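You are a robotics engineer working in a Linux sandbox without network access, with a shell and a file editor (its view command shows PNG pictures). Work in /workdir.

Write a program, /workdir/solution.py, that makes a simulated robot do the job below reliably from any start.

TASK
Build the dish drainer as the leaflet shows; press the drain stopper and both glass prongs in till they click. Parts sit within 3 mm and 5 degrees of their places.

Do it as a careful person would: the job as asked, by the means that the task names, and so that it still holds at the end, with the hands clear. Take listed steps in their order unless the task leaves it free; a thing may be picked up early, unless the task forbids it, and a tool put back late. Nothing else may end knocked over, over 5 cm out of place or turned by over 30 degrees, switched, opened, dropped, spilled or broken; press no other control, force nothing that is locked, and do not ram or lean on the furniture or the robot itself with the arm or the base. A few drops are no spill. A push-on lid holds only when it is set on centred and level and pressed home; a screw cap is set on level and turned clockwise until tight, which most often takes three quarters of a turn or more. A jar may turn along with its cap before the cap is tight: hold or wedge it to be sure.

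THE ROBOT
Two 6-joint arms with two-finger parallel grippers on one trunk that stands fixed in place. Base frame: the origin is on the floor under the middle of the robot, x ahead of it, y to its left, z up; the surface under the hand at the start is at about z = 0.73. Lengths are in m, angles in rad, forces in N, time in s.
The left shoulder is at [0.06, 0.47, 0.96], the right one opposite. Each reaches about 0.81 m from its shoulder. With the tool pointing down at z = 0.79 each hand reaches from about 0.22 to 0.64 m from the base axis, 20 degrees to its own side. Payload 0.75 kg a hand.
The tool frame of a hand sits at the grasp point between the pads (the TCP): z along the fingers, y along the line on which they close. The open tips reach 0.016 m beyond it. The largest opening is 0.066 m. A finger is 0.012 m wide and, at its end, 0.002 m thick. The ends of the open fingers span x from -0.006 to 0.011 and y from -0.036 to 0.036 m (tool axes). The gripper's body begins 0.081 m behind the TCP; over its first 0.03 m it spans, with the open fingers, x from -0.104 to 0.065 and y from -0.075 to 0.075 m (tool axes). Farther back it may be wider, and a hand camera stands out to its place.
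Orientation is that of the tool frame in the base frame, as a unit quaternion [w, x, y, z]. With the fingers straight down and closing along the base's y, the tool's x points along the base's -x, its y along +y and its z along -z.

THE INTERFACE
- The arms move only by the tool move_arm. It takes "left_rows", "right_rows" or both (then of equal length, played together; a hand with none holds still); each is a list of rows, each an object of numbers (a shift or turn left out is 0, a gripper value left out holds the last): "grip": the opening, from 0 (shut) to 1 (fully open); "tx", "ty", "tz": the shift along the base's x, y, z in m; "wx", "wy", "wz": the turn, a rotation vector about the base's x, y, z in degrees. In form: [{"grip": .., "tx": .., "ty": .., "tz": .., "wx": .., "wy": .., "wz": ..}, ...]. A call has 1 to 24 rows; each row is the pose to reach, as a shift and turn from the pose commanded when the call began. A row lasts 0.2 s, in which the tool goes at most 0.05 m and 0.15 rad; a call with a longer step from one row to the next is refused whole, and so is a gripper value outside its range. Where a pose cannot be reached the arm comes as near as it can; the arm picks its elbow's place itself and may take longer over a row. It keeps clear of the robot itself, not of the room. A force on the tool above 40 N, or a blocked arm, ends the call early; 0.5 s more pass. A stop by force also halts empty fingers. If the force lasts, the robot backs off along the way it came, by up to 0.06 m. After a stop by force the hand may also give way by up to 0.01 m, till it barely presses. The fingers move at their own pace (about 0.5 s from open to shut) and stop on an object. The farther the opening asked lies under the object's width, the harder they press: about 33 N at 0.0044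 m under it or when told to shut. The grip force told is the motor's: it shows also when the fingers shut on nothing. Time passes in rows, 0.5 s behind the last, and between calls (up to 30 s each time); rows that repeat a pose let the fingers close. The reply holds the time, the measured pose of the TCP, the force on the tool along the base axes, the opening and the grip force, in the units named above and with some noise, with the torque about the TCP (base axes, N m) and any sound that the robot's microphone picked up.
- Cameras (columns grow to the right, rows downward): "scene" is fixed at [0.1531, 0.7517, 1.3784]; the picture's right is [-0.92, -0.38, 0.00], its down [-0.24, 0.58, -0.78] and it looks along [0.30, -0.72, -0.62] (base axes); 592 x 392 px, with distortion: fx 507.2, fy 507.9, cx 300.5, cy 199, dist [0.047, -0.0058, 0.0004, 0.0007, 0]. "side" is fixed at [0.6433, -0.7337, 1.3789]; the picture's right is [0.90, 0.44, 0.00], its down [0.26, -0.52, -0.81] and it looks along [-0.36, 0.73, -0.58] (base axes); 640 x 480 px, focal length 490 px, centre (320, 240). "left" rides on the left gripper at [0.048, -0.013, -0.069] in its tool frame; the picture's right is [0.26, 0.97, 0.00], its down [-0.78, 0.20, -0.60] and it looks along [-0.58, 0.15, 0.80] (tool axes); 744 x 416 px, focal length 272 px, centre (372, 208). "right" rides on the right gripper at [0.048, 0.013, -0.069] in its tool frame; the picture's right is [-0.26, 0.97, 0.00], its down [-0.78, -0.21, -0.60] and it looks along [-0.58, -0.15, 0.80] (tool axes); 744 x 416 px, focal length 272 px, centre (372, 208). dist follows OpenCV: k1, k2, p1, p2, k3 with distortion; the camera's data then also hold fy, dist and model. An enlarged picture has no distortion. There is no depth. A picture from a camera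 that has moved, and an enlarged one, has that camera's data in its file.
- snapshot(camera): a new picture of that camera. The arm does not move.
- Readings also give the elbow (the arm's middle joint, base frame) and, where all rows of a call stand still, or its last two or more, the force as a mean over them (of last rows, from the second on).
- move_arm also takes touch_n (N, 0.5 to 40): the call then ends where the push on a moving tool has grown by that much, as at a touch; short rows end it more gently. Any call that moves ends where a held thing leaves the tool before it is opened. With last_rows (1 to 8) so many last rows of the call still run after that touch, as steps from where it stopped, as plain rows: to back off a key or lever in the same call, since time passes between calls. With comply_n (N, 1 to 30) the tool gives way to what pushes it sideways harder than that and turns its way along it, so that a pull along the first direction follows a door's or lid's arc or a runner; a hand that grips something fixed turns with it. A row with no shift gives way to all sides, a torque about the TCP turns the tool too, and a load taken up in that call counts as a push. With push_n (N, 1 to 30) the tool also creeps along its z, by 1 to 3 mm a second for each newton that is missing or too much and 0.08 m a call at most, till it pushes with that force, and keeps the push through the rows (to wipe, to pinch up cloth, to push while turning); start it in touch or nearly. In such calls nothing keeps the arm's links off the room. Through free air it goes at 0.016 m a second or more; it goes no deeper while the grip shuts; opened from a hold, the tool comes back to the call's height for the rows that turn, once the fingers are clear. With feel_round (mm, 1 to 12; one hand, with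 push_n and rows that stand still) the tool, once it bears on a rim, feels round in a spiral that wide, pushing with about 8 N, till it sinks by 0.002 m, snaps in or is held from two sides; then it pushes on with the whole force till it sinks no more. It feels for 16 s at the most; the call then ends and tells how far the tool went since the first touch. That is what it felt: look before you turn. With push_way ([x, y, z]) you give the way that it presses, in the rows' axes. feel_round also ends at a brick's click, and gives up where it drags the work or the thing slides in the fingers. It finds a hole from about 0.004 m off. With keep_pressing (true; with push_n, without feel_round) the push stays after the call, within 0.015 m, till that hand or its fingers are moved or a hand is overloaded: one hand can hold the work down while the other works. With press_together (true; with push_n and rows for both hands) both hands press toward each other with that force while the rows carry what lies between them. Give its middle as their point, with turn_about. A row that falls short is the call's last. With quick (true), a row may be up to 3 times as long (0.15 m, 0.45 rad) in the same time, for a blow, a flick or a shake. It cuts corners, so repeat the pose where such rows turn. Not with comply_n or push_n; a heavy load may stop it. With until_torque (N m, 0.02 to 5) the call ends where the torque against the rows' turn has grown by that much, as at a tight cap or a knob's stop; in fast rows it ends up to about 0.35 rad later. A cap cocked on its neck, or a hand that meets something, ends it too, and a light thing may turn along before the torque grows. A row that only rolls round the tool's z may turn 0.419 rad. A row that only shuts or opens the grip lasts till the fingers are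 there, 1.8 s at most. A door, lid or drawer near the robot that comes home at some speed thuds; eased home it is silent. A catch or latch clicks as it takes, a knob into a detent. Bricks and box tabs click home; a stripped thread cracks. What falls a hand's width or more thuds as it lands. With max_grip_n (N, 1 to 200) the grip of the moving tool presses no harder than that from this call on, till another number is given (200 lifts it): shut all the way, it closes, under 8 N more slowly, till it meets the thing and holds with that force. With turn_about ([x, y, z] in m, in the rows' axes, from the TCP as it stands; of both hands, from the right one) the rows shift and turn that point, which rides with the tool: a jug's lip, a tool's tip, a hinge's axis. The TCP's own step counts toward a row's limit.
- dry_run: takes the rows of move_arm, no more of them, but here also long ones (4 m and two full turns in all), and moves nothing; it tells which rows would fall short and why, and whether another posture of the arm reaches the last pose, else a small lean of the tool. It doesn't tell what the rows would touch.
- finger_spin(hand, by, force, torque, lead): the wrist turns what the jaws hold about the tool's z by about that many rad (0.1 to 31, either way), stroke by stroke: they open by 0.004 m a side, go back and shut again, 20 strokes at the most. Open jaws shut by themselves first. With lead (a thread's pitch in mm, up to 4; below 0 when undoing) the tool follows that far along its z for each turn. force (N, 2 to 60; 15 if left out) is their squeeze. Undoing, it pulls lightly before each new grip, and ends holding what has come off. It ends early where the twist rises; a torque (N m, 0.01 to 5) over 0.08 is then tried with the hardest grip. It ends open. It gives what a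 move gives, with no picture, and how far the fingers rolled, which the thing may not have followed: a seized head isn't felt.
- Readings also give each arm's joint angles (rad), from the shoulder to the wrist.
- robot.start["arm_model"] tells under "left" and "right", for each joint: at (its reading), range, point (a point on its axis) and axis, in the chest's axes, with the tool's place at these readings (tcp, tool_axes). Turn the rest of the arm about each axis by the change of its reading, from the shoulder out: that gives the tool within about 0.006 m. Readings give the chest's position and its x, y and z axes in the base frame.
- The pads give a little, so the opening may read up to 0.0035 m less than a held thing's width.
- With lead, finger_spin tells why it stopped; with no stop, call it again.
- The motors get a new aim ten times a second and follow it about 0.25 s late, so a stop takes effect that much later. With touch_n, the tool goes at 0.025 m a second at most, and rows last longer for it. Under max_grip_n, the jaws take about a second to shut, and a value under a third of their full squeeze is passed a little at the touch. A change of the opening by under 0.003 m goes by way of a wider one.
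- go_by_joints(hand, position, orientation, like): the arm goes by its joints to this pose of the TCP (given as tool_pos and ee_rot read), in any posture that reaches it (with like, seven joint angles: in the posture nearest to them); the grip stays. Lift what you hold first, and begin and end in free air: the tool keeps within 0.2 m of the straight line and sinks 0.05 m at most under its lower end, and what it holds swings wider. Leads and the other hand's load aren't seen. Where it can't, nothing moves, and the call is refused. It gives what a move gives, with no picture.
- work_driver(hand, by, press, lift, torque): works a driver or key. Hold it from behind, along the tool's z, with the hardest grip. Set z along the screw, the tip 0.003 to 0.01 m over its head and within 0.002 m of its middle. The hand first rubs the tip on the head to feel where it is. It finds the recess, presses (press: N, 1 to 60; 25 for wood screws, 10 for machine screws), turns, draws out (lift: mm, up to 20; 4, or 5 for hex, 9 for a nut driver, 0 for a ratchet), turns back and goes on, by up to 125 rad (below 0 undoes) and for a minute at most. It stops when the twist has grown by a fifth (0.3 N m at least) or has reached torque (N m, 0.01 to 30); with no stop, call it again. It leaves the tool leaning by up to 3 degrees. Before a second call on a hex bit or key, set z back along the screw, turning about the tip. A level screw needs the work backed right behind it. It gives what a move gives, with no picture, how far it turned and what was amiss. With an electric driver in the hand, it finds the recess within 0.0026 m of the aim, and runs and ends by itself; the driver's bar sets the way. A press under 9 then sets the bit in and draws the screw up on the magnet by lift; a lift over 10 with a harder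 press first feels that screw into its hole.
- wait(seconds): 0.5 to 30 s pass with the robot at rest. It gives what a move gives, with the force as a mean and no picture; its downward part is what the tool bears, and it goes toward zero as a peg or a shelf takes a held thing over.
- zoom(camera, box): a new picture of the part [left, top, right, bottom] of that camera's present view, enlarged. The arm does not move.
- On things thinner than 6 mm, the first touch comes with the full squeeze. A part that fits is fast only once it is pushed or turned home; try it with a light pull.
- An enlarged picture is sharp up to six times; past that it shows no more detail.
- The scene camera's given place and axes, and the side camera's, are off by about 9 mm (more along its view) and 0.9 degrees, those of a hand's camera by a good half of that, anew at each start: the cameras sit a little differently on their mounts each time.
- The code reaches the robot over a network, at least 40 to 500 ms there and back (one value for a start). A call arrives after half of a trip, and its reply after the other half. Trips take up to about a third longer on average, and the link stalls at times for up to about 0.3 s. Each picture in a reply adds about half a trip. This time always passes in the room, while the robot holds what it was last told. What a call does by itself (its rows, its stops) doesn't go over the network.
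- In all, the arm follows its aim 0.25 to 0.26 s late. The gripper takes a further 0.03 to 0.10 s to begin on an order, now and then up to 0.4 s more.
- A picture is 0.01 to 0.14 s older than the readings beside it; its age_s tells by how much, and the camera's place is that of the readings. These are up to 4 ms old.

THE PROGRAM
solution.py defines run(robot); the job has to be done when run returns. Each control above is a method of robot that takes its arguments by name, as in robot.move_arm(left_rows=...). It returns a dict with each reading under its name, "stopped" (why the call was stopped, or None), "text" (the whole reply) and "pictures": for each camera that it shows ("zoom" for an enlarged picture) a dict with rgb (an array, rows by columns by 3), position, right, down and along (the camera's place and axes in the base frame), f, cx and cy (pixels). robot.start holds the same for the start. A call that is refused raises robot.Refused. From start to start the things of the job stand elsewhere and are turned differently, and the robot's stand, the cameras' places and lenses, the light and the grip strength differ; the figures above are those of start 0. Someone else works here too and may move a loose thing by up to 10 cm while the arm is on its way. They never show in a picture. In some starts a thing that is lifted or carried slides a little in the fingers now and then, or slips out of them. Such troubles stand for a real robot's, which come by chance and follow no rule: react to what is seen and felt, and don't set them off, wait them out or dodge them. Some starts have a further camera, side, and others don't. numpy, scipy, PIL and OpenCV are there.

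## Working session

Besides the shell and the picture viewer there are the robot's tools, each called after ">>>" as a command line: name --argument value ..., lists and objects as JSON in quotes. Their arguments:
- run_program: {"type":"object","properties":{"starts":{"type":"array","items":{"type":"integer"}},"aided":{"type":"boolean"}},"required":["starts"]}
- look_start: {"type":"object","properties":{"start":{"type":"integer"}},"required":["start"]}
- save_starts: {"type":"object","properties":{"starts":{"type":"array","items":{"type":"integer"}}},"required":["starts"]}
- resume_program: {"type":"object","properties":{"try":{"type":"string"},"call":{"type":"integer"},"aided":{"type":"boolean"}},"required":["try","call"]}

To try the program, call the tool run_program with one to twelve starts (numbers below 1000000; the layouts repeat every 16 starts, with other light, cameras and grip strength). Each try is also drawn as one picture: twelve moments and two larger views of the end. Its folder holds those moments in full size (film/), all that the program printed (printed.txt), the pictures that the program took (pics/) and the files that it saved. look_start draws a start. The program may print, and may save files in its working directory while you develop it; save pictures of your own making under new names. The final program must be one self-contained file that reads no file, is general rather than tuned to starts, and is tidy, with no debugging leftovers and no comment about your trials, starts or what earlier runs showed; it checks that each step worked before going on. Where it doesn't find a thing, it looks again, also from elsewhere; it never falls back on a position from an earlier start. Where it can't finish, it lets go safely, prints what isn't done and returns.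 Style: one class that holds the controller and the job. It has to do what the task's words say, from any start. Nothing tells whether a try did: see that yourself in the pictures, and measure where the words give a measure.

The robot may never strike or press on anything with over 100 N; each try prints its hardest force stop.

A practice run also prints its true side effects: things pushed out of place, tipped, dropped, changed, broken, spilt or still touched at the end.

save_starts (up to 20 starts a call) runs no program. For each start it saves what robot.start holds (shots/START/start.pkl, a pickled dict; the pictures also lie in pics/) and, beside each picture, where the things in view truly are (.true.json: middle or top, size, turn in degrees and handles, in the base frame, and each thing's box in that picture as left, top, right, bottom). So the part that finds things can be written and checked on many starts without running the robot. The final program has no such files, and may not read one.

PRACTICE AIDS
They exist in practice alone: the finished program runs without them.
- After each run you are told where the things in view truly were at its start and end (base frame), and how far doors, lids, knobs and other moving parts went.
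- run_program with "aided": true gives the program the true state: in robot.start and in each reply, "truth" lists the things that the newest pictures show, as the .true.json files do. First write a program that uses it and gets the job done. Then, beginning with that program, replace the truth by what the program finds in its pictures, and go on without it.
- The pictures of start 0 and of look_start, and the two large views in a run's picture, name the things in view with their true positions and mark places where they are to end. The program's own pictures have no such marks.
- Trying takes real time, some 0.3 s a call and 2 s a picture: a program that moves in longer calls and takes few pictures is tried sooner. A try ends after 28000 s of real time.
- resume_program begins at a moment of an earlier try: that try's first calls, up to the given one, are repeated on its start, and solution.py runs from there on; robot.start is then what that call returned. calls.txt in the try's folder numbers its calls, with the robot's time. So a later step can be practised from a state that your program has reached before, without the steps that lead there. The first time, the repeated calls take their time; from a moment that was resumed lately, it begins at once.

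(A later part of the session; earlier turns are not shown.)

```bash
cd /workdir; cat src/d_move.py src/e_plan.py
```

```text
    # ------------------------------------------------------------ moving

    def joints_to(self, arm, T):
        """The joint readings at which the tool truly has the pose T, or comes nearest to it."""
        q = joints_for(arm.shoulder, T)
        for _ in range(3):
            read = T @ inverse(self.tool_chain(arm, q)[0]) @ forward(arm.shoulder, q)[0]
            q = joints_for(arm.shoulder, drawn_in(arm.shoulder, read, REACH))
        return q

    def send(self, arm, commands, opening=None):
        """Plays joint commands as rows. Raises RuntimeError where they end early or a held part is gone."""
        grip = {} if opening is None else {'grip': float(np.clip(opening / OPENING, 0, 1))}
        dense = [arm.command]
        for q in commands:
            step = gap(forward(arm.shoulder, dense[-1])[0], forward(arm.shoulder, q)[0])
            dense.extend(np.linspace(dense[-1], q, 2 + int(max(norm(step[:3]) / 0.045, norm(step[3:]) / 0.14)))[1:])
        for first in range(1, len(dense), 24):
            origin, batch = forward(arm.shoulder, arm.command)[0], dense[first:first + 24]
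            steps = [gap(origin, forward(arm.shoulder, q)[0]) / [1, 1, 1, DEG, DEG, DEG] for q in batch]
            rows = [dict(zip(('tx', 'ty', 'tz', 'wx', 'wy', 'wz'), step.tolist()), **grip) for step in steps]
            try:
                reply = self.robot.move_arm(**{arm.name + '_rows': rows})
            except self.robot.Refused as refusal:
                raise RuntimeError(str(refusal)) from refusal
            self.take_readings(reply)
            arm.command = batch[-1]
            trouble = reply['stopped'] or next((key for key in reply if 'out of reach' in key), '')
            if trouble:
                arm.command, arm.play = arm.q, np.zeros(6)
            for hand in self.arms:
                if hand.held and (hand.opening < MM or 'left the tool' in trouble):
                    trouble = 'the %s slipped out of the fingers' % hand.held.kind
                    self.lose(hand.held)
            if trouble:
                raise RuntimeError(trouble)

    def follow(self, arm, waypoints, pace=0.035, opening=None, push=None):
        """Moves through joint waypoints at a pace per row, leading each joint by its friction.

        With push, the hand may touch something, and ends up pressing down with about that many newtons.
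        """
        Q = np.array([arm.q, *waypoints])
        poses = [forward(arm.shoulder, q)[0] for q in Q]
        steps = np.array([gap(a, b) for a, b in zip(poses, poses[1:])])
        lengths = np.max([norm(steps[:, :3]), 0.28 * norm(steps[:, 3:]), 0.15 * np.abs(np.diff(Q, axis=0)).max(1)], 0)
        clock = np.r_[0, np.cumsum(lengths / pace + 1e-9)]
        ticks = np.linspace(0, clock[-1], 2 + int(clock[-1]))
        path = np.array([np.interp(ticks, clock, joint) for joint in Q.T]).T
        commands = []
        for q, change in zip(path, np.diff(path, axis=0, append=path[-1:])):
            arm.play = np.clip(arm.play + 10 * change, -FRICTION_PLAY, FRICTION_PLAY)
            commands.append(q + arm.play)
        if push:
            point = self.pose(arm.held or arm)[:3, 3]
            commands = list(commands - push * SOFTNESS * jacobian(arm.shoulder, arm.q, point)[2])
        far = int(lengths.sum() > 0.02)
        self.send(arm, commands + commands[-1:] * far, opening)
        if push is None:
            arm.command = arm.command + (1 if far else 0.6) * (arm.q + arm.play - arm.command)

    def straight(self, arm, start, goal):
        step = gap(start, goal)
        shares = np.linspace(0, 1, 2 + int(norm(step[:3]) / 0.012))[1:]
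        return [self.joints_to(arm, moved(start, share * step)) for share in shares]

    def line(self, arm, goal, pace=0.02, opening=None, push=None):
        self.follow(arm, self.straight(arm, self.pose(arm), goal), pace, opening, push)

    def steer(self, arm, goal, slack=0.8 * DEG, push=None):
        """A small, exact move. Shoulder and elbow stick, so they are not reversed for a slight tilt."""
        step = self.joints_to(arm, goal) - arm.q
        J = jacobian(arm.shoulder, arm.q, self.pose(arm.held or arm)[:3, 3])
        weights, wanted, free = np.array([1, 1, 0.3, 0.03, 0.03, 0.1]), J @ step, np.ones(6)
        for joint in (2, 1):
            if step[joint] * arm.play[joint] < 0:
                fewer = free * (np.arange(6) != joint)
                trial = np.linalg.lstsq(weights[:, None] * J * fewer, weights * wanted, rcond=1e-9)[0]
                miss = J @ trial - wanted
                if norm(miss[3:]) < slack and abs(miss[2]) < 1.5 * MM:
                    step, free = trial, fewer
        self.follow(arm, [arm.q + step], 0.006, push=push)

    def relax(self, arm):
        """Takes all load off the joints, so that the hand stays put when it lets go."""
        arm.play = np.zeros(6)
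        self.send(arm, np.linspace(arm.command, arm.q, 3)[1:])

    def set_grip(self, arm, opening):
        self.send(arm, [arm.command], opening)

    # ------------------------------------------------------------ keeping clear

    def balls(self, arm, q):
        """Balls in the base frame that cover an arm's hand, its forearm and what it holds."""
        T, _, places = forward(arm.shoulder, q)
        hand = self.carried_balls(arm)
        return np.vstack([np.c_[carry(T, hand[:, :3]), hand[:, 3]],
                          np.c_[np.linspace(places[2], places[3], 7), np.full(7, 0.045)]])

    def carried_balls(self, arm):
        balls = hand_balls(arm.opening, arm.side)
        if arm.held:
            corners = carry(self.in_hand(arm), arm.held.mesh.corners)
            balls = np.vstack([balls, np.c_[corners, np.full(8, 3 * MM)]])
        return balls

    def in_hand(self, arm):
        return inverse(self.pose(arm)) @ self.pose(arm.held)

    def solids(self, thing):
        """Boxes that cover a thing."""
        if thing.kind != 'hoop':
            return [self.box(thing)]
        return [(self.pose(thing) @ frame((0, 0, height * MM)), np.array(half) * MM) for height, half in HOOP_BOXES]

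    def obstacles(self, but=()):
        standing = [t for t in self.located() if t.parent.kind != 'arm' and not any(t is b for b in but)]
        return self.fixtures + [box for thing in standing for box in self.solids(thing)]

    def trunk_for(self, arm, T):
        """The robot keeps its commands clear of its trunk: the box that this amounts to for a tool near T."""
        q = self.joints_to(arm, T)
        command = forward(arm.shoulder, q + FRICTION_PLAY)[0]
        return self.tool_chain(arm, q)[0] @ inverse(command) @ TRUNK_BOX[0], TRUNK_BOX[1]

    def crowding(self, poses, balls, boxes, margin):
        """A cost for tool poses at which the hand's balls come near to boxes."""
        centres = carry(poses, balls[..., :3])
        room = np.min([box_distance(centres, box) for box in boxes], 0) - balls[..., 3]
        return tightness(room, margin).max(-1)

    def elbow_room(self, arm, waypoints):
        """The least distance to the other arm on a way."""
        far = self.balls(self.other(arm), self.other(arm).q)
        near = np.vstack([self.balls(arm, q) for q in waypoints])
        return (norm(near[:, None, :3] - far[:, :3]) - near[:, 3:] - far[:, 3]).min()

    def route(self, arm, goal, descend=True):
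        """Joint waypoints to a pose, or to a place over it. Long ways lead over the top of everything."""
        start, balls, boxes = self.pose(arm), self.carried_balls(arm), self.obstacles()
        levels = [0.15, 0.2, 0.29] + [0, 0.1] * bool(norm((goal - start)[:2, 3]) < 0.1)
        options = []
        for level in TABLE + np.array(levels):
            up, over = (raised(T, max(level - (carry(T, balls[:, :3])[:, 2] - balls[:, 3]).min(), 0))
                        for T in (start, goal))
            up, over = (drawn_in(arm.shoulder, high, max(0.565, norm(wrist_of(low) - arm.shoulder)))
                        for high, low in ((up, start), (over, goal)))
            across = np.linspace(self.joints_to(arm, up), self.joints_to(arm, over), 16)
            poses = np.array([self.tool_chain(arm, q)[0] for q in across])
            options.append((self.crowding(poses, balls, boxes, 0.03).max() + 0.5 * level, level, up, over, across))
        _, _, up, over, across = min(options, key=lambda option: option[:2])
        return self.straight(arm, start, up) + list(across[1:]) + self.straight(arm, over, goal if descend else over)

    def travel(self, arm, goal, opening=None, descend=True):
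        way = self.route(arm, goal, descend)
        if self.elbow_room(arm, way) < 0.04:
            self.park(self.other(arm))
        self.follow(arm, way, 0.028 if arm.held else 0.04, opening)

    def park(self, arm):
        self.follow(arm, self.route(arm, frame((0.36, 0.42 * arm.side, 1.03), attitude(0, 0))))

    def watch(self, arm, points, distance, tilt, avoid=(), unlike=None):
        """Brings a free hand to where its camera has a clear sight of the points.

        It keeps away from the other arm and from that arm's postures in avoid, and from the pose unlike.
        """
        sight = np.array([-0.37, 0.14 * arm.side, 0.92])
        choices = np.array(list(product(range(0, 360, 15), range(-30, 50, 15), (0.17, 0.2, 0.24, 0.28, 0.33, 0.4, 0.5))))
        poses = np.array([frame(points.mean(0), attitude(h, t)) @ frame(-d * sight - arm.camera.rel[:3, 3])
                          for h, t, d in choices])
        cost = strain(arm.shoulder, poses) + np.abs(choices[:, 1] - tilt) / 50 + 8 * np.abs(choices[:, 2] - distance)
        poses, cost = poses[cost < 6], cost[cost < 6]
        if not len(poses):
            return False
        balls, other = hand_balls(OPENING, arm.side), self.other(arm)
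        far = np.vstack([self.balls(other, q) for q in [other.q, *avoid]])
        cost += self.crowding(poses, balls, self.obstacles(), 0.05) ** 2
        rays = points + np.linspace(0.06, 0.9, 22)[:, None, None, None] * ((poses @ arm.camera.rel)[:, None, :3, 3] - points)
        for thing in self.located():
            if thing.parent.kind != 'arm' and box_distance(points, self.box(thing)).min() > 0:
                cost += (box_distance(rays, self.box(thing)) < 4 * MM).any(0).mean(1) * (0.5 if thing.kind == 'hoop' else 2)
        for k in np.argsort(cost)[:150]:
            room = (norm(carry(poses[k], balls[:, :3])[:, None] - far[:, :3]) - balls[:, 3:] - far[:, 3]).min()
            blocked = (norm(rays[:, k, :, None] - far[:, :3]) < far[:, 3]).any((0, 2)).mean()
            cost[k] += 10 * max(1 - room / 0.07, 0) ** 2 + 2 * blocked - 100
        if unlike is not None:
            cost += 1.5 * np.exp(-(norm(poses[:, :3, 3] - unlike[:3, 3]) / 0.07) ** 2)
        for k in np.argsort(cost)[:12]:
            way = self.route(arm, poses[k])
            if self.elbow_room(arm, way) > 0.03:
                if norm(way[-1] - arm.q) > 0.08:
                    self.follow(arm, way, 0.04, OPENING)
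                return True
        return False
    # ------------------------------------------------------------ planning

    def waiting(self):
        return [seat for seat in self.seats if not seat.part]

    def fitted(self, kind):
        return [seat.part for seat in self.seats if seat.kind == kind and seat.part]

    def seat_pose(self, seat):
        """Where a seat is; those of the hoops and the divider go by the rails and the cup."""
        T = self.pose(seat.parent) @ seat.rel
        bearers = self.fitted({'hoop': 'rail', 'divider': 'cup'}.get(seat.kind)) if seat.parent is self.base else []
        if len(bearers) == 2:
            a, b = (carry(self.pose(rail), [(seat.rel - rail.rel)[:3, 3] * [1, 0, 0]])[0] for rail in bearers)
            return flat(*(a + b)[:2] / 2, T[2, 3], np.arctan2(a[0] - b[0], b[1] - a[1]))
        return self.pose(bearers[0]) @ inverse(bearers[0].rel) @ seat.rel if bearers else T

    def offset(self, part, seat):
        """How far a part's lower end is off the line of a seat, and how high over it."""
        rel = inverse(self.seat_pose(seat)) @ self.pose(part)
        swing = 0 if part.kind in ROUND else abs(rel[1, 0]) * part.mesh.half[:2].max()
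        return norm(rel[:2, 3]) + swing, rel[2, 3]

    def engaged(self, part, seat):
        aside, height = self.offset(part, seat)
        return aside < 0.012 and height < seat.depth + 5 * MM and self.pose(part)[2, 2] > 0.95

    def supply(self, kind):
        """The loose parts of a kind; one that is in a hand or half in a seat goes before the others."""
        loose = [part for part in self.located() if part.kind == kind and not part.seat]
        held = [part for part in loose if part.parent.kind == 'arm']
        begun = [part for part in loose for seat in self.seats
                 if seat.kind == kind and not seat.part and self.engaged(part, seat)]
        return held or begun[:1] or loose

    def room_costs(self, arm, holds, poses, boxes, part_box):
        """The cost of crowding for tool poses, given as a row for each hold."""
        balls = hand_balls(holds.opening[:, None], arm.side)
        body = balls[0, 0][balls[0, 0, :, 2] < -0.072]
        return (self.crowding(poses, balls, boxes, 3 * MM + 0.6 * balls[..., 3])
                + self.crowding(poses, body, [self.box(self.base), part_box], 0.015))

    def mistrust(self, arm, poses):
        """A cost for tool poses like those at which the arm has failed."""
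        return sum(1.5 * np.exp(-(apart(poses, failed) / 0.025) ** 2) for failed in arm.failed)

    def effort(self, arm, holds, poses, lift):
        """The cost of reaching tool poses, given as a row for each hold, and of lifting from them."""
        reach = np.maximum(strain(arm.shoulder, poses), strain(arm.shoulder, raised(poses, lift)))
        return holds.cost[:, None] + reach + self.mistrust(arm, poses)

    def pick_costs(self, arm, part):
        """The costs of taking a loose part, by hold, lean and spin."""
        holds = self.holds[part.kind]
        poses = self.pose(part) @ (holds.leans[:, None] @ holds.spins).reshape(-1, 4, 4) @ holds.tools[:, None]
        cost = self.effort(arm, holds, poses, 0.05) + 10 * (poses[..., 2, 2] > -0.5)
        boxes = self.obstacles(but=(part, self.base)) + [self.trunk_for(arm, poses.reshape(-1, 4, 4)[cost.argmin()])]
        cost += self.room_costs(arm, holds, poses, boxes, self.box(part)) if cost.min() < 30 else 1e4
        return cost.reshape(len(cost), len(holds.leans), -1) + holds.lean_cost[:, None]

    def put_costs(self, arm, holds, seat, shifts=((0, 0, 0),)):
        """The costs of setting a part into a seat, by shift of the seat, hold and spin."""
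        T, model = self.seat_pose(seat), self.meshes[seat.kind]
        poses = T @ holds.spins @ holds.tools[:, None]
        room = self.room_costs(arm, holds, poses, self.obstacles(but=[self.base] + self.supply(seat.kind)),
                               (T @ frame(model.middle), model.half)) + 1e4 * ~holds.upright[:, None]
        return np.array([room + self.effort(arm, holds, frame(shift) @ poses, seat.lift) for shift in shifts])

    def present_hold(self, arm):
        """The hold that a hand has on its part, in the form of a table of holds."""
        holds, tool = self.holds[arm.held.kind], inverse(self.in_hand(arm))
        nearest = [apart(holds.tools, tool).argmin()]
        return Record(tools=tool[None], spins=holds.spins, nearest=nearest[0], opening=holds.opening[nearest],
                      cost=holds.cost[nearest], upright=holds.upright[nearest])

    def plan_for(self, arm, seat):
        """The cheapest way to set a part into a seat with the hold that the hand has on it."""
        hold = self.present_hold(arm)
        costs = self.put_costs(arm, hold, seat)
        return Record(arm=arm, part=arm.held, seat=seat, spin=hold.spins[costs.argmin()], cost=costs.min())

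    def pass_costs(self, giver, given, kind):
        """By the giver's and the taker's hold: the cost of a change of hands, the taker's spin and the meeting."""
        holds, meetings = self.holds[kind], MEETINGS @ frame(-self.meshes[kind].middle)

        def hand(arm, tools, opening):
            poses, balls = meetings @ tools[:, None], hand_balls(opening, arm.side)
            cost = strain(arm.shoulder, poses) + 5 * np.maximum(poses[..., 2, 2] + 0.2, 0) + 0.2 * (1 - meetings[:, 2, 2])
            return cost, carry(tools, balls[..., :3]), balls[0, :, 3]

        spins = len(holds.spins)
        giving, own, radii = hand(giver, given.tools, given.opening)
        taking, far, _ = hand(self.other(giver), (holds.spins @ holds.tools[:, None]).reshape(-1, 4, 4),
                              holds.opening.repeat(spins))
        both = (radii[:, None] + radii)[:, None]
        costs, places = np.zeros((len(own), len(far))), np.zeros((len(own), len(far)), int)
        for k, centres in enumerate(own):
            room = cdist(centres, far.reshape(-1, 3)).reshape(len(radii), len(far), -1) - both
            total = giving[k] + taking
            costs[k] = total.min(1) + tightness((room / (3 * MM + 0.5 * both)).min((0, 2)), 1)
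            places[k] = total.argmin(1)
        costs, places = costs.reshape(len(own), -1, spins), places.reshape(len(own), -1, spins)
        spin = costs.argmin(2)
        return (0.3 + given.cost[:, None] + holds.cost + costs.min(2), spin,
                meetings[np.take_along_axis(places, spin[..., None], 2)[..., 0]])

    def with_passes(self, kind, costs):
        """Costs by hand and hold, lowered wherever a change of hands or two come cheaper."""
        holds = self.holds[kind]
        if holds.passes is None:
            holds.passes = self.pass_costs(self.arms[0], holds, kind)[0]
        for _ in range(2):
            costs = np.minimum(costs, [(holds.passes + costs[1]).min(1), (holds.passes.T + costs[0]).min(1)])
        return costs

    def costs_ahead(self, seat, shift=(0, 0, 0)):
        """By hand and hold, the cost of getting a held part into a seat."""
        holds = self.holds[seat.kind]
        return self.with_passes(seat.kind, [self.put_costs(arm, holds, seat, [shift])[0].min(1) for arm in self.arms])

    def fetch_costs(self, kind):
        """By hand and hold, the cost of getting hold of a part of a kind."""
        costs = np.full((2, len(self.holds[kind].tools)), 1e4)
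        for part, (k, arm) in product(self.supply(kind), enumerate(self.arms)):
            if part is arm.held:
                costs[k, self.present_hold(arm).nearest] = 0
            elif part.parent.kind != 'arm':
                costs[k] = np.minimum(costs[k], self.pick_costs(arm, part).min((1, 2)))
        return self.with_passes(kind, costs)

    def seat_costs(self, seats, shifts=((0, 0, 0),)):
        """The costs of filling seats, by shift of the base and seat."""
        fetch = {kind: self.fetch_costs(kind) for kind in {seat.kind for seat in seats}}
        return np.min([[(self.put_costs(arm, self.holds[seat.kind], seat, shifts).min(2) + fetch[seat.kind][k]).min(1)
                        for seat in seats] for k, arm in enumerate(self.arms)], 0).T

    def best_pick(self, seat, shift=(0, 0, 0)):
        """The part, the hand and the hold to begin with for a seat, leaving suitable parts for the seats like it."""
        parts, holds = self.supply(seat.kind), self.holds[seat.kind]
        seats = ([seat] + [s for s in self.waiting() if s.kind == seat.kind and s is not seat])[:len(parts)]
        ahead = np.array([self.costs_ahead(s, shift) for s in seats])
        picks = np.array([[self.pick_costs(arm, part) for arm in self.arms] for part in parts])
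        picks[picks > picks.min((1, 2, 3, 4), keepdims=True) + 2] = np.inf
        total = picks + ahead[:, None, :, :, None, None]
        least = total.min((2, 3, 4, 5))
        least[1:] = 0.8 * np.minimum(least[1:], 5)
        choice = linear_sum_assignment(least)[1][0]
        hand, hold, lean, spin = np.unravel_index(total[0, choice].argmin(), picks.shape[1:])
        return Record(arm=self.arms[hand], part=parts[choice], hold=hold, spin=holds.spins[spin],
                      tool=holds.leans[lean] @ holds.spins[spin] @ holds.tools[hold])

    def base_ways(self, but=()):
        """Shifts of the base that are free of the other things, each with the corner of its way."""
        T, half = self.box(self.base)
        others = [t for t in self.located() if t.parent is self.table and not any(t is b for b in [self.base, *but])]
        outline = np.array(list(product(np.linspace(-1, 1, 13), np.linspace(-1, 1, 7), [0])))
        points = np.reshape([carry(self.box(t)[0], outline * t.mesh.half) for t in others], (-1, 3))
        points[:, 2] = T[2, 3]
        margin = np.minimum(box_distance(points, (T, half)) - MM, 0.012)
        home = self.first_place[:3, 3] - self.pose(self.base)[:3, 3]
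        ways = []
        for dx, dy in product(np.arange(-0.1, 0.001, 0.0125), np.arange(-0.15, 0.151, 0.015)):
            shift = (home + [dx, dy, 0]) * [1, 1, 0]
            for corner in (shift / 2, shift * [1, 0, 0], shift * [0, 1, 0]):
                stops = np.vstack([np.linspace(0, corner, 6), np.linspace(corner, shift, 6)])
                if norm(shift) > 0.02 and (box_distance(points - stops[:, None], (T, half)) > margin).all():
                    ways.append((corner, shift))
                    break
        return ways

    def rim_hold(self, stops):
        """The cheapest pinch on the base's rim for sliding it by the given shifts: cost, arm and tool pose."""
        spots = ([(x, y, 0) for x in (-100, -50, 0, 50, 100) for y in (-103, 103)]
                 + [(x, y, 90) for x in (-158, 158) for y in (-60, 0, 60)])
        choices = [(x, y, heading + turn, tilt) for x, y, heading in spots for turn in (0, 180) for tilt in (-25, 0, 25)]
        tools = np.array([frame(np.array([x, y, 17]) * MM, attitude(h, t)) @ frame(-PAD) for x, y, h, t in choices])
        base, family, options = self.pose(self.base), self.family(self.base), []
        own = [self.box(t) for t in family[1:]] + [TABLE_BOX]
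        lever = np.abs(np.cross((base @ tools)[:, :3, 3] - base[:3, 3], stops[-1] / norm(stops[-1]))[:, 2])
        holds = Record(cost=6 * lever + np.abs(choices)[:, 3] / 80)
        poses = np.array([frame(stop) for stop in [np.zeros(3), *stops]]) @ base @ tools[:, None]
        for arm in self.free_arms():
            balls = hand_balls(self.RIM_OPENING, arm.side)
            margin = 3 * MM + 0.6 * balls[:, 3]
            cost = (self.effort(arm, holds, poses, 0) + self.crowding(poses, balls, self.obstacles(family), margin)).max(1)
            cost += self.crowding(poses[:, 0], balls, own, margin)
            options.append((cost.min(), arm, tools[cost.argmin()]))
        return min(options, key=lambda option: option[0])

    def best_slide(self, seat):
        """A slide of the base that eases this seat or the later ones, or None. The seat's part may be in its way."""
        free, parts = [(None, np.zeros(3))] + self.base_ways(), self.supply(seat.kind)
        ways = free + (self.base_ways(but=parts) if len(parts) == 1 and parts[0].parent is self.table else [])
        shifts, blocked = np.array([shift for _, shift in ways]), np.arange(len(ways)) >= len(free)
        later = [s for s in self.waiting() if s is not seat and (s.kind == seat.kind or len(self.fitted('rail')) == 2)]
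        costs = self.seat_costs([seat] + later, shifts)
        total = costs[:, 0] + 0.5 * np.minimum(costs[:, 1:], 4).sum(1) + 2 * norm(shifts) + 0.5 * blocked
        for k in np.argsort(total)[:15]:
            if total[k] < total[0] - 0.4:
                cost, arm, tool = self.rim_hold(ways[k])
                if cost < 3:
                    return Record(arm=arm, tool=tool, stops=ways[k], blocked=blocked[k])
        return None
```

```bash
cd /workdir; cat src/f_job.py
```

```text
    # ------------------------------------------------------------ looking for things

    def lookouts(self, places):
        views = []
        for (x, y, heading, tilt), arm in product(places, self.free_arms()):
            self.travel(arm, frame((x, y * arm.side, 1.07), attitude(heading * arm.side, tilt)), OPENING)
            views.append(self.snapshot(arm, blur=6))
        return views

    def look_round(self, points, distance, tilt):
        """Views of some points from three places."""
        arms = sorted(self.free_arms(), key=lambda arm: norm(arm.shoulder - points.mean(0)))
        views = []
        for arm in (arms[0], arms[0], arms[-1]):
            self.watch(arm, points, distance, tilt, unlike=self.pose(arm))
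            views.append(self.snapshot(arm, blur=4))
        return views

    def survey(self):
        """Calibrates the hand cameras on the fingers and looks for the whole kit."""
        views = [self.new_view(arm, self.robot.start['pictures'][arm.name], blur=8) for arm in self.arms]
        for view in views:
            self.fit(view, view.fingers)
        for places in LOOKOUTS:
            missing = [thing for thing in self.things if not thing.parent]
            if missing:
                views += self.lookouts(places)
            for thing in missing:
                self.find(thing, views)

    def lose(self, thing):
        """Gives up a thing's place; it is searched for before anything else is done."""
        if thing.parent.kind == 'arm':
            thing.parent.held = None
        thing.lost_at, thing.parent = np.r_[self.box(thing)[0][:2, 3], TABLE + 0.03], None

    def search(self, thing):
        """Looks for a thing round where it was last seen, and then all over the table."""
        place, thing.lost_at = thing.lost_at, None
        if place is not None and self.find(thing, self.look_round(place[None], 0.33, -5), near=(place, 0.16)):
            return
        if not any(self.find(thing, self.lookouts(places)) for places in LOOKOUTS):
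            raise RuntimeError('the %s is not in sight' % thing.kind)

    def wanted(self, kind):
        """The things to be searched for before a part of a kind can be fitted."""
        missing = [thing for thing in self.things if not thing.parent]
        urgent = [thing for thing in missing if thing is self.base or thing.lost_at is not None]
        if urgent or self.supply(kind):
            return urgent
        return [thing for thing in missing if any(member.kind == kind for member in self.family(thing))]

    def confirm(self, thing, views, shift):
        """Measures a thing again, allowing for a small shift of what it stands on. Raises where it is not there."""
        root = self.root(thing)
        if root.parent is not self.table:
            return self.measure_held(root.parent, views)
        self.loosen(root.slot, self.slide_sd(self.pose(root), shift, min(shift / root.mesh.half.max(), 3 * DEG)))
        if self.fit_all(views, self.family(root)) < 0.5:
            self.lose(root)
            raise RuntimeError('the %s is not where it was' % root.kind)

    def loosen_in_hand(self, arm, sd):
        self.loosen(arm.held.slot, sd * np.array([MM, MM, MM, DEG, DEG, DEG]), about=inverse(self.in_hand(arm)) @ frame(PAD))

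    def measure_held(self, arm, views):
        """Measures how a part sits in the fingers, allowing for more and more of a slip."""
        for sd in ([1.5, 0.1, 1.5, 0.2, 1.5, 0.2], [4, 1, 4, 3, 8, 2], [6, 1, 6, 3, 15, 2]):
            self.loosen_in_hand(arm, sd)
            if self.fit_all(views, [arm.held]) > 0.42:
                return
        raise RuntimeError('the %s is not seen in the hand' % arm.held.kind)

    # ------------------------------------------------------------ taking

    def grasp(self, arm, thing, tool, opening, width):
        """From just short of a tool pose given in a thing's axes, goes there by sight and shuts the fingers."""
        def short_of(distance):
            return self.pose(thing) @ tool @ frame((0, 0, -distance))

        def miss():
            return np.abs(carry(inverse(short_of(0)) @ self.pose(arm), [PAD])[0] - PAD)

        goal = short_of(0)
        try:
            self.confirm(thing, [self.snapshot(arm)], 3 * MM)
            self.line(arm, short_of(0.028), opening=opening)
            self.confirm(thing, [self.snapshot(arm)], MM)
            for distance in (0.022, 0.019, 0.017):
                self.steer(arm, short_of(distance))
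                if miss()[1] < 0.2 * (opening - width):
                    break
            self.line(arm, short_of(0.007), 0.008)
            self.steer(arm, short_of(0))
            if miss().max() > 2.5 * MM:
                self.steer(arm, short_of(0))
            if miss().max() > 5 * MM:
                raise RuntimeError('the fingers do not get to the %s' % thing.kind)
            self.relax(arm)
            self.set_grip(arm, 0)
            if not -3.8 * MM < arm.opening - width < 4 * MM or arm.opening < MM:
                self.lose(thing)
                raise RuntimeError('the fingers missed the %s' % thing.kind)
        except RuntimeError:
            arm.failed.append(goal)
            self.withdraw(arm, max(opening, arm.opening))
            raise

    def withdraw(self, arm, opening):
        self.relax(arm)
        self.set_grip(arm, opening)
        self.line(arm, self.pose(arm) @ frame((0, 0, -0.05)), 0.01)

    def take(self, grip):
        """Grasps a part, which rides on that hand from then on."""
        arm, part, holds = grip.arm, grip.part, self.holds[grip.part.kind]
        self.grasp(arm, part, grip.tool, holds.opening[grip.hold], holds.width[grip.hold])
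        part.home = part.home or new_seat(part.kind, self.table, inverse(self.pose(self.table)) @ self.pose(part), 0)
        # The pads centre the part and more or less square it; it keeps its place and turn along them.
        pads = holds.tools[grip.hold] @ frame(PAD)
        offset = gap(frame(PAD), inverse(self.pose(arm)) @ self.pose(part) @ grip.spin @ pads)
        self.put(part, arm, moved(frame(PAD), offset * [1, 0, 1, 0.3, 1, 0.3]) @ inverse(pads), np.zeros(6))
        arm.held, arm.tool, self.other(arm).held = part, holds.tools[grip.hold], None
        roll, _, yaw = np.abs(offset[3:]) / DEG
        self.loosen_in_hand(arm, [1, 0.5, 1 + 0.1 * roll, 0.8 + 0.5 * roll, 1, 0.8 + 0.5 * yaw])

    def lift(self, arm):
        """Lifts the held part straight up, clear of what it stands in."""
        corners, boxes = carry(self.pose(arm.held), arm.held.mesh.corners), self.obstacles()[len(self.fixtures):]
        clear = [height for height in np.arange(0.05, 0.12, 0.01)
                 if all(box_distance(corners + [0, 0, height], box).min() > 8 * MM for box in boxes)]
        self.line(arm, raised(self.pose(arm), min(clear, default=0.12)), 0.007)

    def pick(self, grip, seat):
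        self.travel(grip.arm, self.pose(grip.part) @ grip.tool @ frame((0, 0, -0.08)), OPENING)
        self.take(grip)
        grip.part.tries = 0
        if not self.engaged(grip.part, seat):
            self.lift(grip.arm)

    def change_hands(self, grip, meeting):
        """Passes a part to the grip's hand, in mid-air at the pose meeting."""
        taker, giver = grip.arm, self.other(grip.arm)
        moves = [(giver, meeting @ inverse(self.in_hand(giver)), None),
                 (taker, meeting @ grip.tool @ frame((0, 0, -0.08)), OPENING)]
        for arm, goal, opening in moves[::-1]:
            self.travel(arm, frame((0, 0.08 * arm.side, 0)) @ goal, opening)
        for arm, goal, _ in moves:
            self.line(arm, goal)
        self.measure_held(giver, [self.snapshot(giver)])
        opening = self.present_hold(giver).opening[0]
        self.take(grip)
        self.withdraw(giver, opening)
        for arm in (giver, taker):
            self.line(arm, frame((0, 0.08 * arm.side, 0)) @ self.pose(arm))

    def slide_base(self, slide):
        arm = slide.arm
        if self.other(arm).held:
            self.park(self.other(arm))
        self.travel(arm, self.pose(self.base) @ slide.tool @ frame((0, 0, -0.08)), OPENING)
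        self.grasp(arm, self.base, slide.tool, self.RIM_OPENING, 3 * MM)
        start = self.pose(arm)
        try:
            for stop in slide.stops:
                self.line(arm, frame(stop) @ start, 0.008, push=0)
        finally:
            self.base.rel = frame((self.pose(arm) - start)[:3, 3] * [1, 1, 0]) @ self.base.rel
            self.withdraw(arm, self.RIM_OPENING)
        self.line(arm, self.pose(arm) @ frame((0, 0, -0.07)), opening=OPENING)
        self.confirm(self.base, [self.snapshot(arm)], 8 * MM)

    # ------------------------------------------------------------ fitting

    def tool_over(self, plan, height):
        """The tool pose that has the held part so high over its seat."""
        return raised(self.seat_pose(plan.seat), height) @ plan.spin @ inverse(self.in_hand(plan.arm))

    def sights(self, seat, *heights):
        """The corners of a seat's part at some heights over it."""
        return np.vstack([carry(raised(self.seat_pose(seat), h), self.meshes[seat.kind].corners) for h in heights])

    def post_watcher(self, plan):
        feet = self.sights(plan.seat, plan.seat.depth + 4 * MM)[::2]
        way = [self.joints_to(plan.arm, self.tool_over(plan, h)) for h in (0, plan.seat.depth, plan.seat.depth + 0.06)]
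        self.watch(self.other(plan.arm), feet, 0.2, 25, avoid=way)

    def inspect(self, plan, first=False):
        """Measures the held part against its seat with both cameras."""
        seat, watcher = plan.seat, self.other(plan.arm)
        points = self.sights(seat, self.offset(plan.part, seat)[1], max(seat.depth - 0.03, 0))
        views = [self.snapshot(watcher) if first else self.close_up(watcher, np.vstack([points + 0.012, points - 0.012])),
                 self.snapshot(plan.arm)]
        if seat.parent is not self.table:
            self.confirm(seat.parent, views, 3 * MM if first else 0.5 * MM)
        self.measure_held(plan.arm, views[::-1])
        if self.plan_for(plan.arm, seat).cost > self.HOPELESS:
            raise RuntimeError('the %s cannot be set down as it is held' % seat.kind)

    def lower(self, plan, height):
        """Comes down over the seat in steps that keep the joints turning one way, correcting as it goes."""
        for _ in range(5):
            aside, now = self.offset(plan.part, plan.seat)
            if now < height + 1.5 * MM and (aside < MM or now < height - 0.5 * MM):
                break
            step = np.clip(0.6 * (now - height), 3 * MM, 0.02)
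            self.steer(plan.arm, self.tool_over(plan, min(max(now - step, height), now - MM)),
                       0.4 * DEG if now > plan.seat.depth + 8 * MM else DEG)

    def sink(self, plan):
        """Pushes the part down its seat, harder where it sticks. Tells whether it got home."""
        seat, push = plan.seat, 0.0
        clicks = seat.kind in ROUND and seat.parent is self.base
        seen_down = self.offset(plan.part, seat)[1] < 1.5 * MM
        for _ in range(40):
            aside, height = self.offset(plan.part, seat)
            if aside > 4.5 * MM and height > seat.depth - 4 * MM:
                break
            step = np.clip(height / 3, 4 * MM, 0.012) if height < seat.depth - 3 * MM else 3.5 * MM
            self.steer(plan.arm, self.tool_over(plan, max(height - step, -2 * MM)), push=push)
            now = self.offset(plan.part, seat)[1]
            if clicks and ('click' in self.heard or 'snap' in self.heard):
                return True
            if height - now > MM:
                push /= 2
                continue
            if now < 2 * MM and (not clicks or seen_down and push >= 20):
                return True
            entered = now < seat.depth - 2 * MM
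            push += 4 if entered else 2
            if push > ((24 if clicks else 12) if entered else 2 if seat.kind in ('hoop', 'divider') else 6):
                break
        return False

    def place(self, plan):
        """Brings the held part over its seat and sets it in. Tells whether it got home."""
        arm, part, seat = plan.arm, plan.part, plan.seat
        self.heard, away = '', not self.engaged(part, seat)
        if away:
            self.travel(arm, self.tool_over(plan, seat.depth + 0.03), descend=False)
        self.post_watcher(plan)
        self.inspect(plan, first=True)
        if away:
            self.line(arm, self.tool_over(plan, seat.depth + 0.03))
        for attempt in range(4):
            if (attempt or not away) and not self.entered(plan):
                self.line(arm, raised(self.pose(arm), seat.depth + 0.022 - self.offset(part, seat)[1]), 0.007)
            for height in (0.014, 0.006):
                self.lower(plan, seat.depth + height)
                self.inspect(plan)
            self.lower(plan, seat.depth + 0.002)
            if self.sink(plan):
                return True
            self.relax(arm)
            self.inspect(plan)
        return False

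    def entered(self, plan):
        aside, height = self.offset(plan.part, plan.seat)
        return aside < 4.5 * MM and height < plan.seat.depth - 4 * MM

    def let_go(self, arm, onto):
        opening = self.present_hold(arm).opening[0]
        self.hand_over(arm.held, onto, [0.7 * MM] * 3 + [DEG] * 3)
        arm.held = None
        self.withdraw(arm, opening)

    def install(self, plan):
        arm, part, seat = plan.arm, plan.part, plan.seat
        home = self.place(plan)
        if not home:
            arm.failed.append(self.tool_over(plan, 0))
        # A part that sticks half way is let go, as pulling it out would take other parts along.
        if home or self.entered(plan):
            self.let_go(arm, self.base)
            views = [self.close_up(self.other(arm), self.sights(seat, -0.02, 0.02)), self.snapshot(arm)]
            self.confirm(self.base, views, MM)
            if self.sits(part, seat, views) and (home or part.kind not in ROUND):
                return self.settle(part, seat)
        else:
            self.lift(arm)
        raise RuntimeError('the %s is not home' % part.kind)

    def sits(self, part, seat, views):
        """Measures a part on its own and tells whether it is down in a seat."""
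        self.loosen(part.slot, [MM] * 3 + [DEG] * 3)
        if self.fit_all(views, [part]) < 0.3:
            self.lose(part)
            return False
        aside, height = self.offset(part, seat)
        return aside < 5 * MM and height < 3 * MM

    def settle(self, part, seat):
        """Records that a part sits in a seat."""
        wobble = 0.15 if seat.kind in ('rail', 'cup') else 1.5
        self.put(part, self.base, seat.rel, np.r_[[0.4 * MM] * 3, wobble * DEG, wobble * DEG, 0.3 * DEG])
        part.seat, seat.part = seat, part

    def deliver(self, arm, seat):
        """Sets the held part into a seat, or passes it to the other hand if that comes cheaper."""
        plan, holds, taker = self.plan_for(arm, seat), self.holds[seat.kind], self.other(arm)
        costs, spins, meetings = (table[0] for table in self.pass_costs(arm, self.present_hold(arm), seat.kind))
        spins = holds.spins[spins]
        tools = spins @ holds.tools
        costs = costs + self.costs_ahead(seat)[int(taker is self.arms[1])] + self.mistrust(taker, meetings @ tools)
        plan.part.tries += 1
        if plan.part.tries > 5 or min(plan.cost, costs.min() - 5) > self.HOPELESS:
            self.put_back(arm)
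        elif plan.cost < min(costs.min(), self.HOPELESS):
            self.install(plan)
        else:
            k = costs.argmin()
            self.change_hands(Record(arm=taker, part=plan.part, hold=k, spin=spins[k], tool=tools[k]), meetings[k])

    def put_back(self, arm):
        """Sets the held part down where it came from, by sight if that can be done."""
        part, home = arm.held, arm.held.home
        plan = self.plan_for(arm, home)
        try:
            self.place(plan)
        except RuntimeError:
            if not arm.held:
                raise
            with suppress(RuntimeError):
                self.line(arm, raised(self.seat_pose(home), home.depth + 3 * MM) @ plan.spin @ arm.tool, 0.007)
        if arm.held:
            self.let_go(arm, home.parent)
            self.lose(part)

    # ------------------------------------------------------------ the job

    def next_seat(self, kind):
        """The seat to fill next with a part of a kind, and the cost of doing so."""
        seats = [seat for seat in self.waiting() if seat.kind == kind]
        seats = [seat for seat in seats if self.engaged(self.supply(kind)[0], seat)] or seats
        if kind == 'hoop':
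            # Hoops go in from their holder's side, so that none has to pass between two others.
            side = np.sign(self.pose(self.supply(kind)[0].home.parent)[1, 3])
            seats = [max(seats, key=lambda seat: side * self.seat_pose(seat)[1, 3])]
        costs = self.seat_costs(seats)[0]
        return seats[costs.argmin()], costs.min()

    def advance(self):
        """Takes one step toward the finished drainer from whatever state things are in."""
        kind = self.waiting()[0].kind
        wanted = self.wanted(kind)
        if wanted:
            return self.search(wanted[0])
        arm = next((arm for arm in self.arms if arm.held), None)
        if arm:
            with suppress(RuntimeError):
                self.measure_held(arm, [self.snapshot(arm)])
        seat, cost = self.next_seat(kind)
        # A slide shakes the hoops, so the base is best brought to its last place before them.
        before_hoops = kind == 'hoop' and not (self.fitted('hoop') or arm or seat.slides)
        slide = (before_hoops or cost > self.EASY) and seat.slides < 2 and self.best_slide(seat)
        if slide and slide.blocked:
            self.pick(self.best_pick(seat, slide.stops[-1]), seat)
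        elif slide:
            seat.slides += 1
            self.slide_base(slide)
        elif arm:
            self.deliver(arm, seat)
        else:
            self.pick(self.best_pick(seat), seat)

    def build(self):
        with suppress(RuntimeError):
            self.survey()
        fewest, patience = len(self.seats), self.PATIENCE
        while self.waiting() and patience:
            try:
                self.advance()
            except RuntimeError as trouble:
                print('Setback:', trouble)
            patience = self.PATIENCE if len(self.waiting()) < fewest else patience - 1
            fewest = min(fewest, len(self.waiting()))
        for arm in self.arms:
            with suppress(RuntimeError):
                if arm.held:
                    self.put_back(arm)
        for arm in self.arms:
            with suppress(RuntimeError):
                self.park(arm)
        if self.waiting():
            print('Not fitted:', ', '.join(seat.kind for seat in self.waiting()))


def run(robot):
    DrainerBuilder(robot).build()
```

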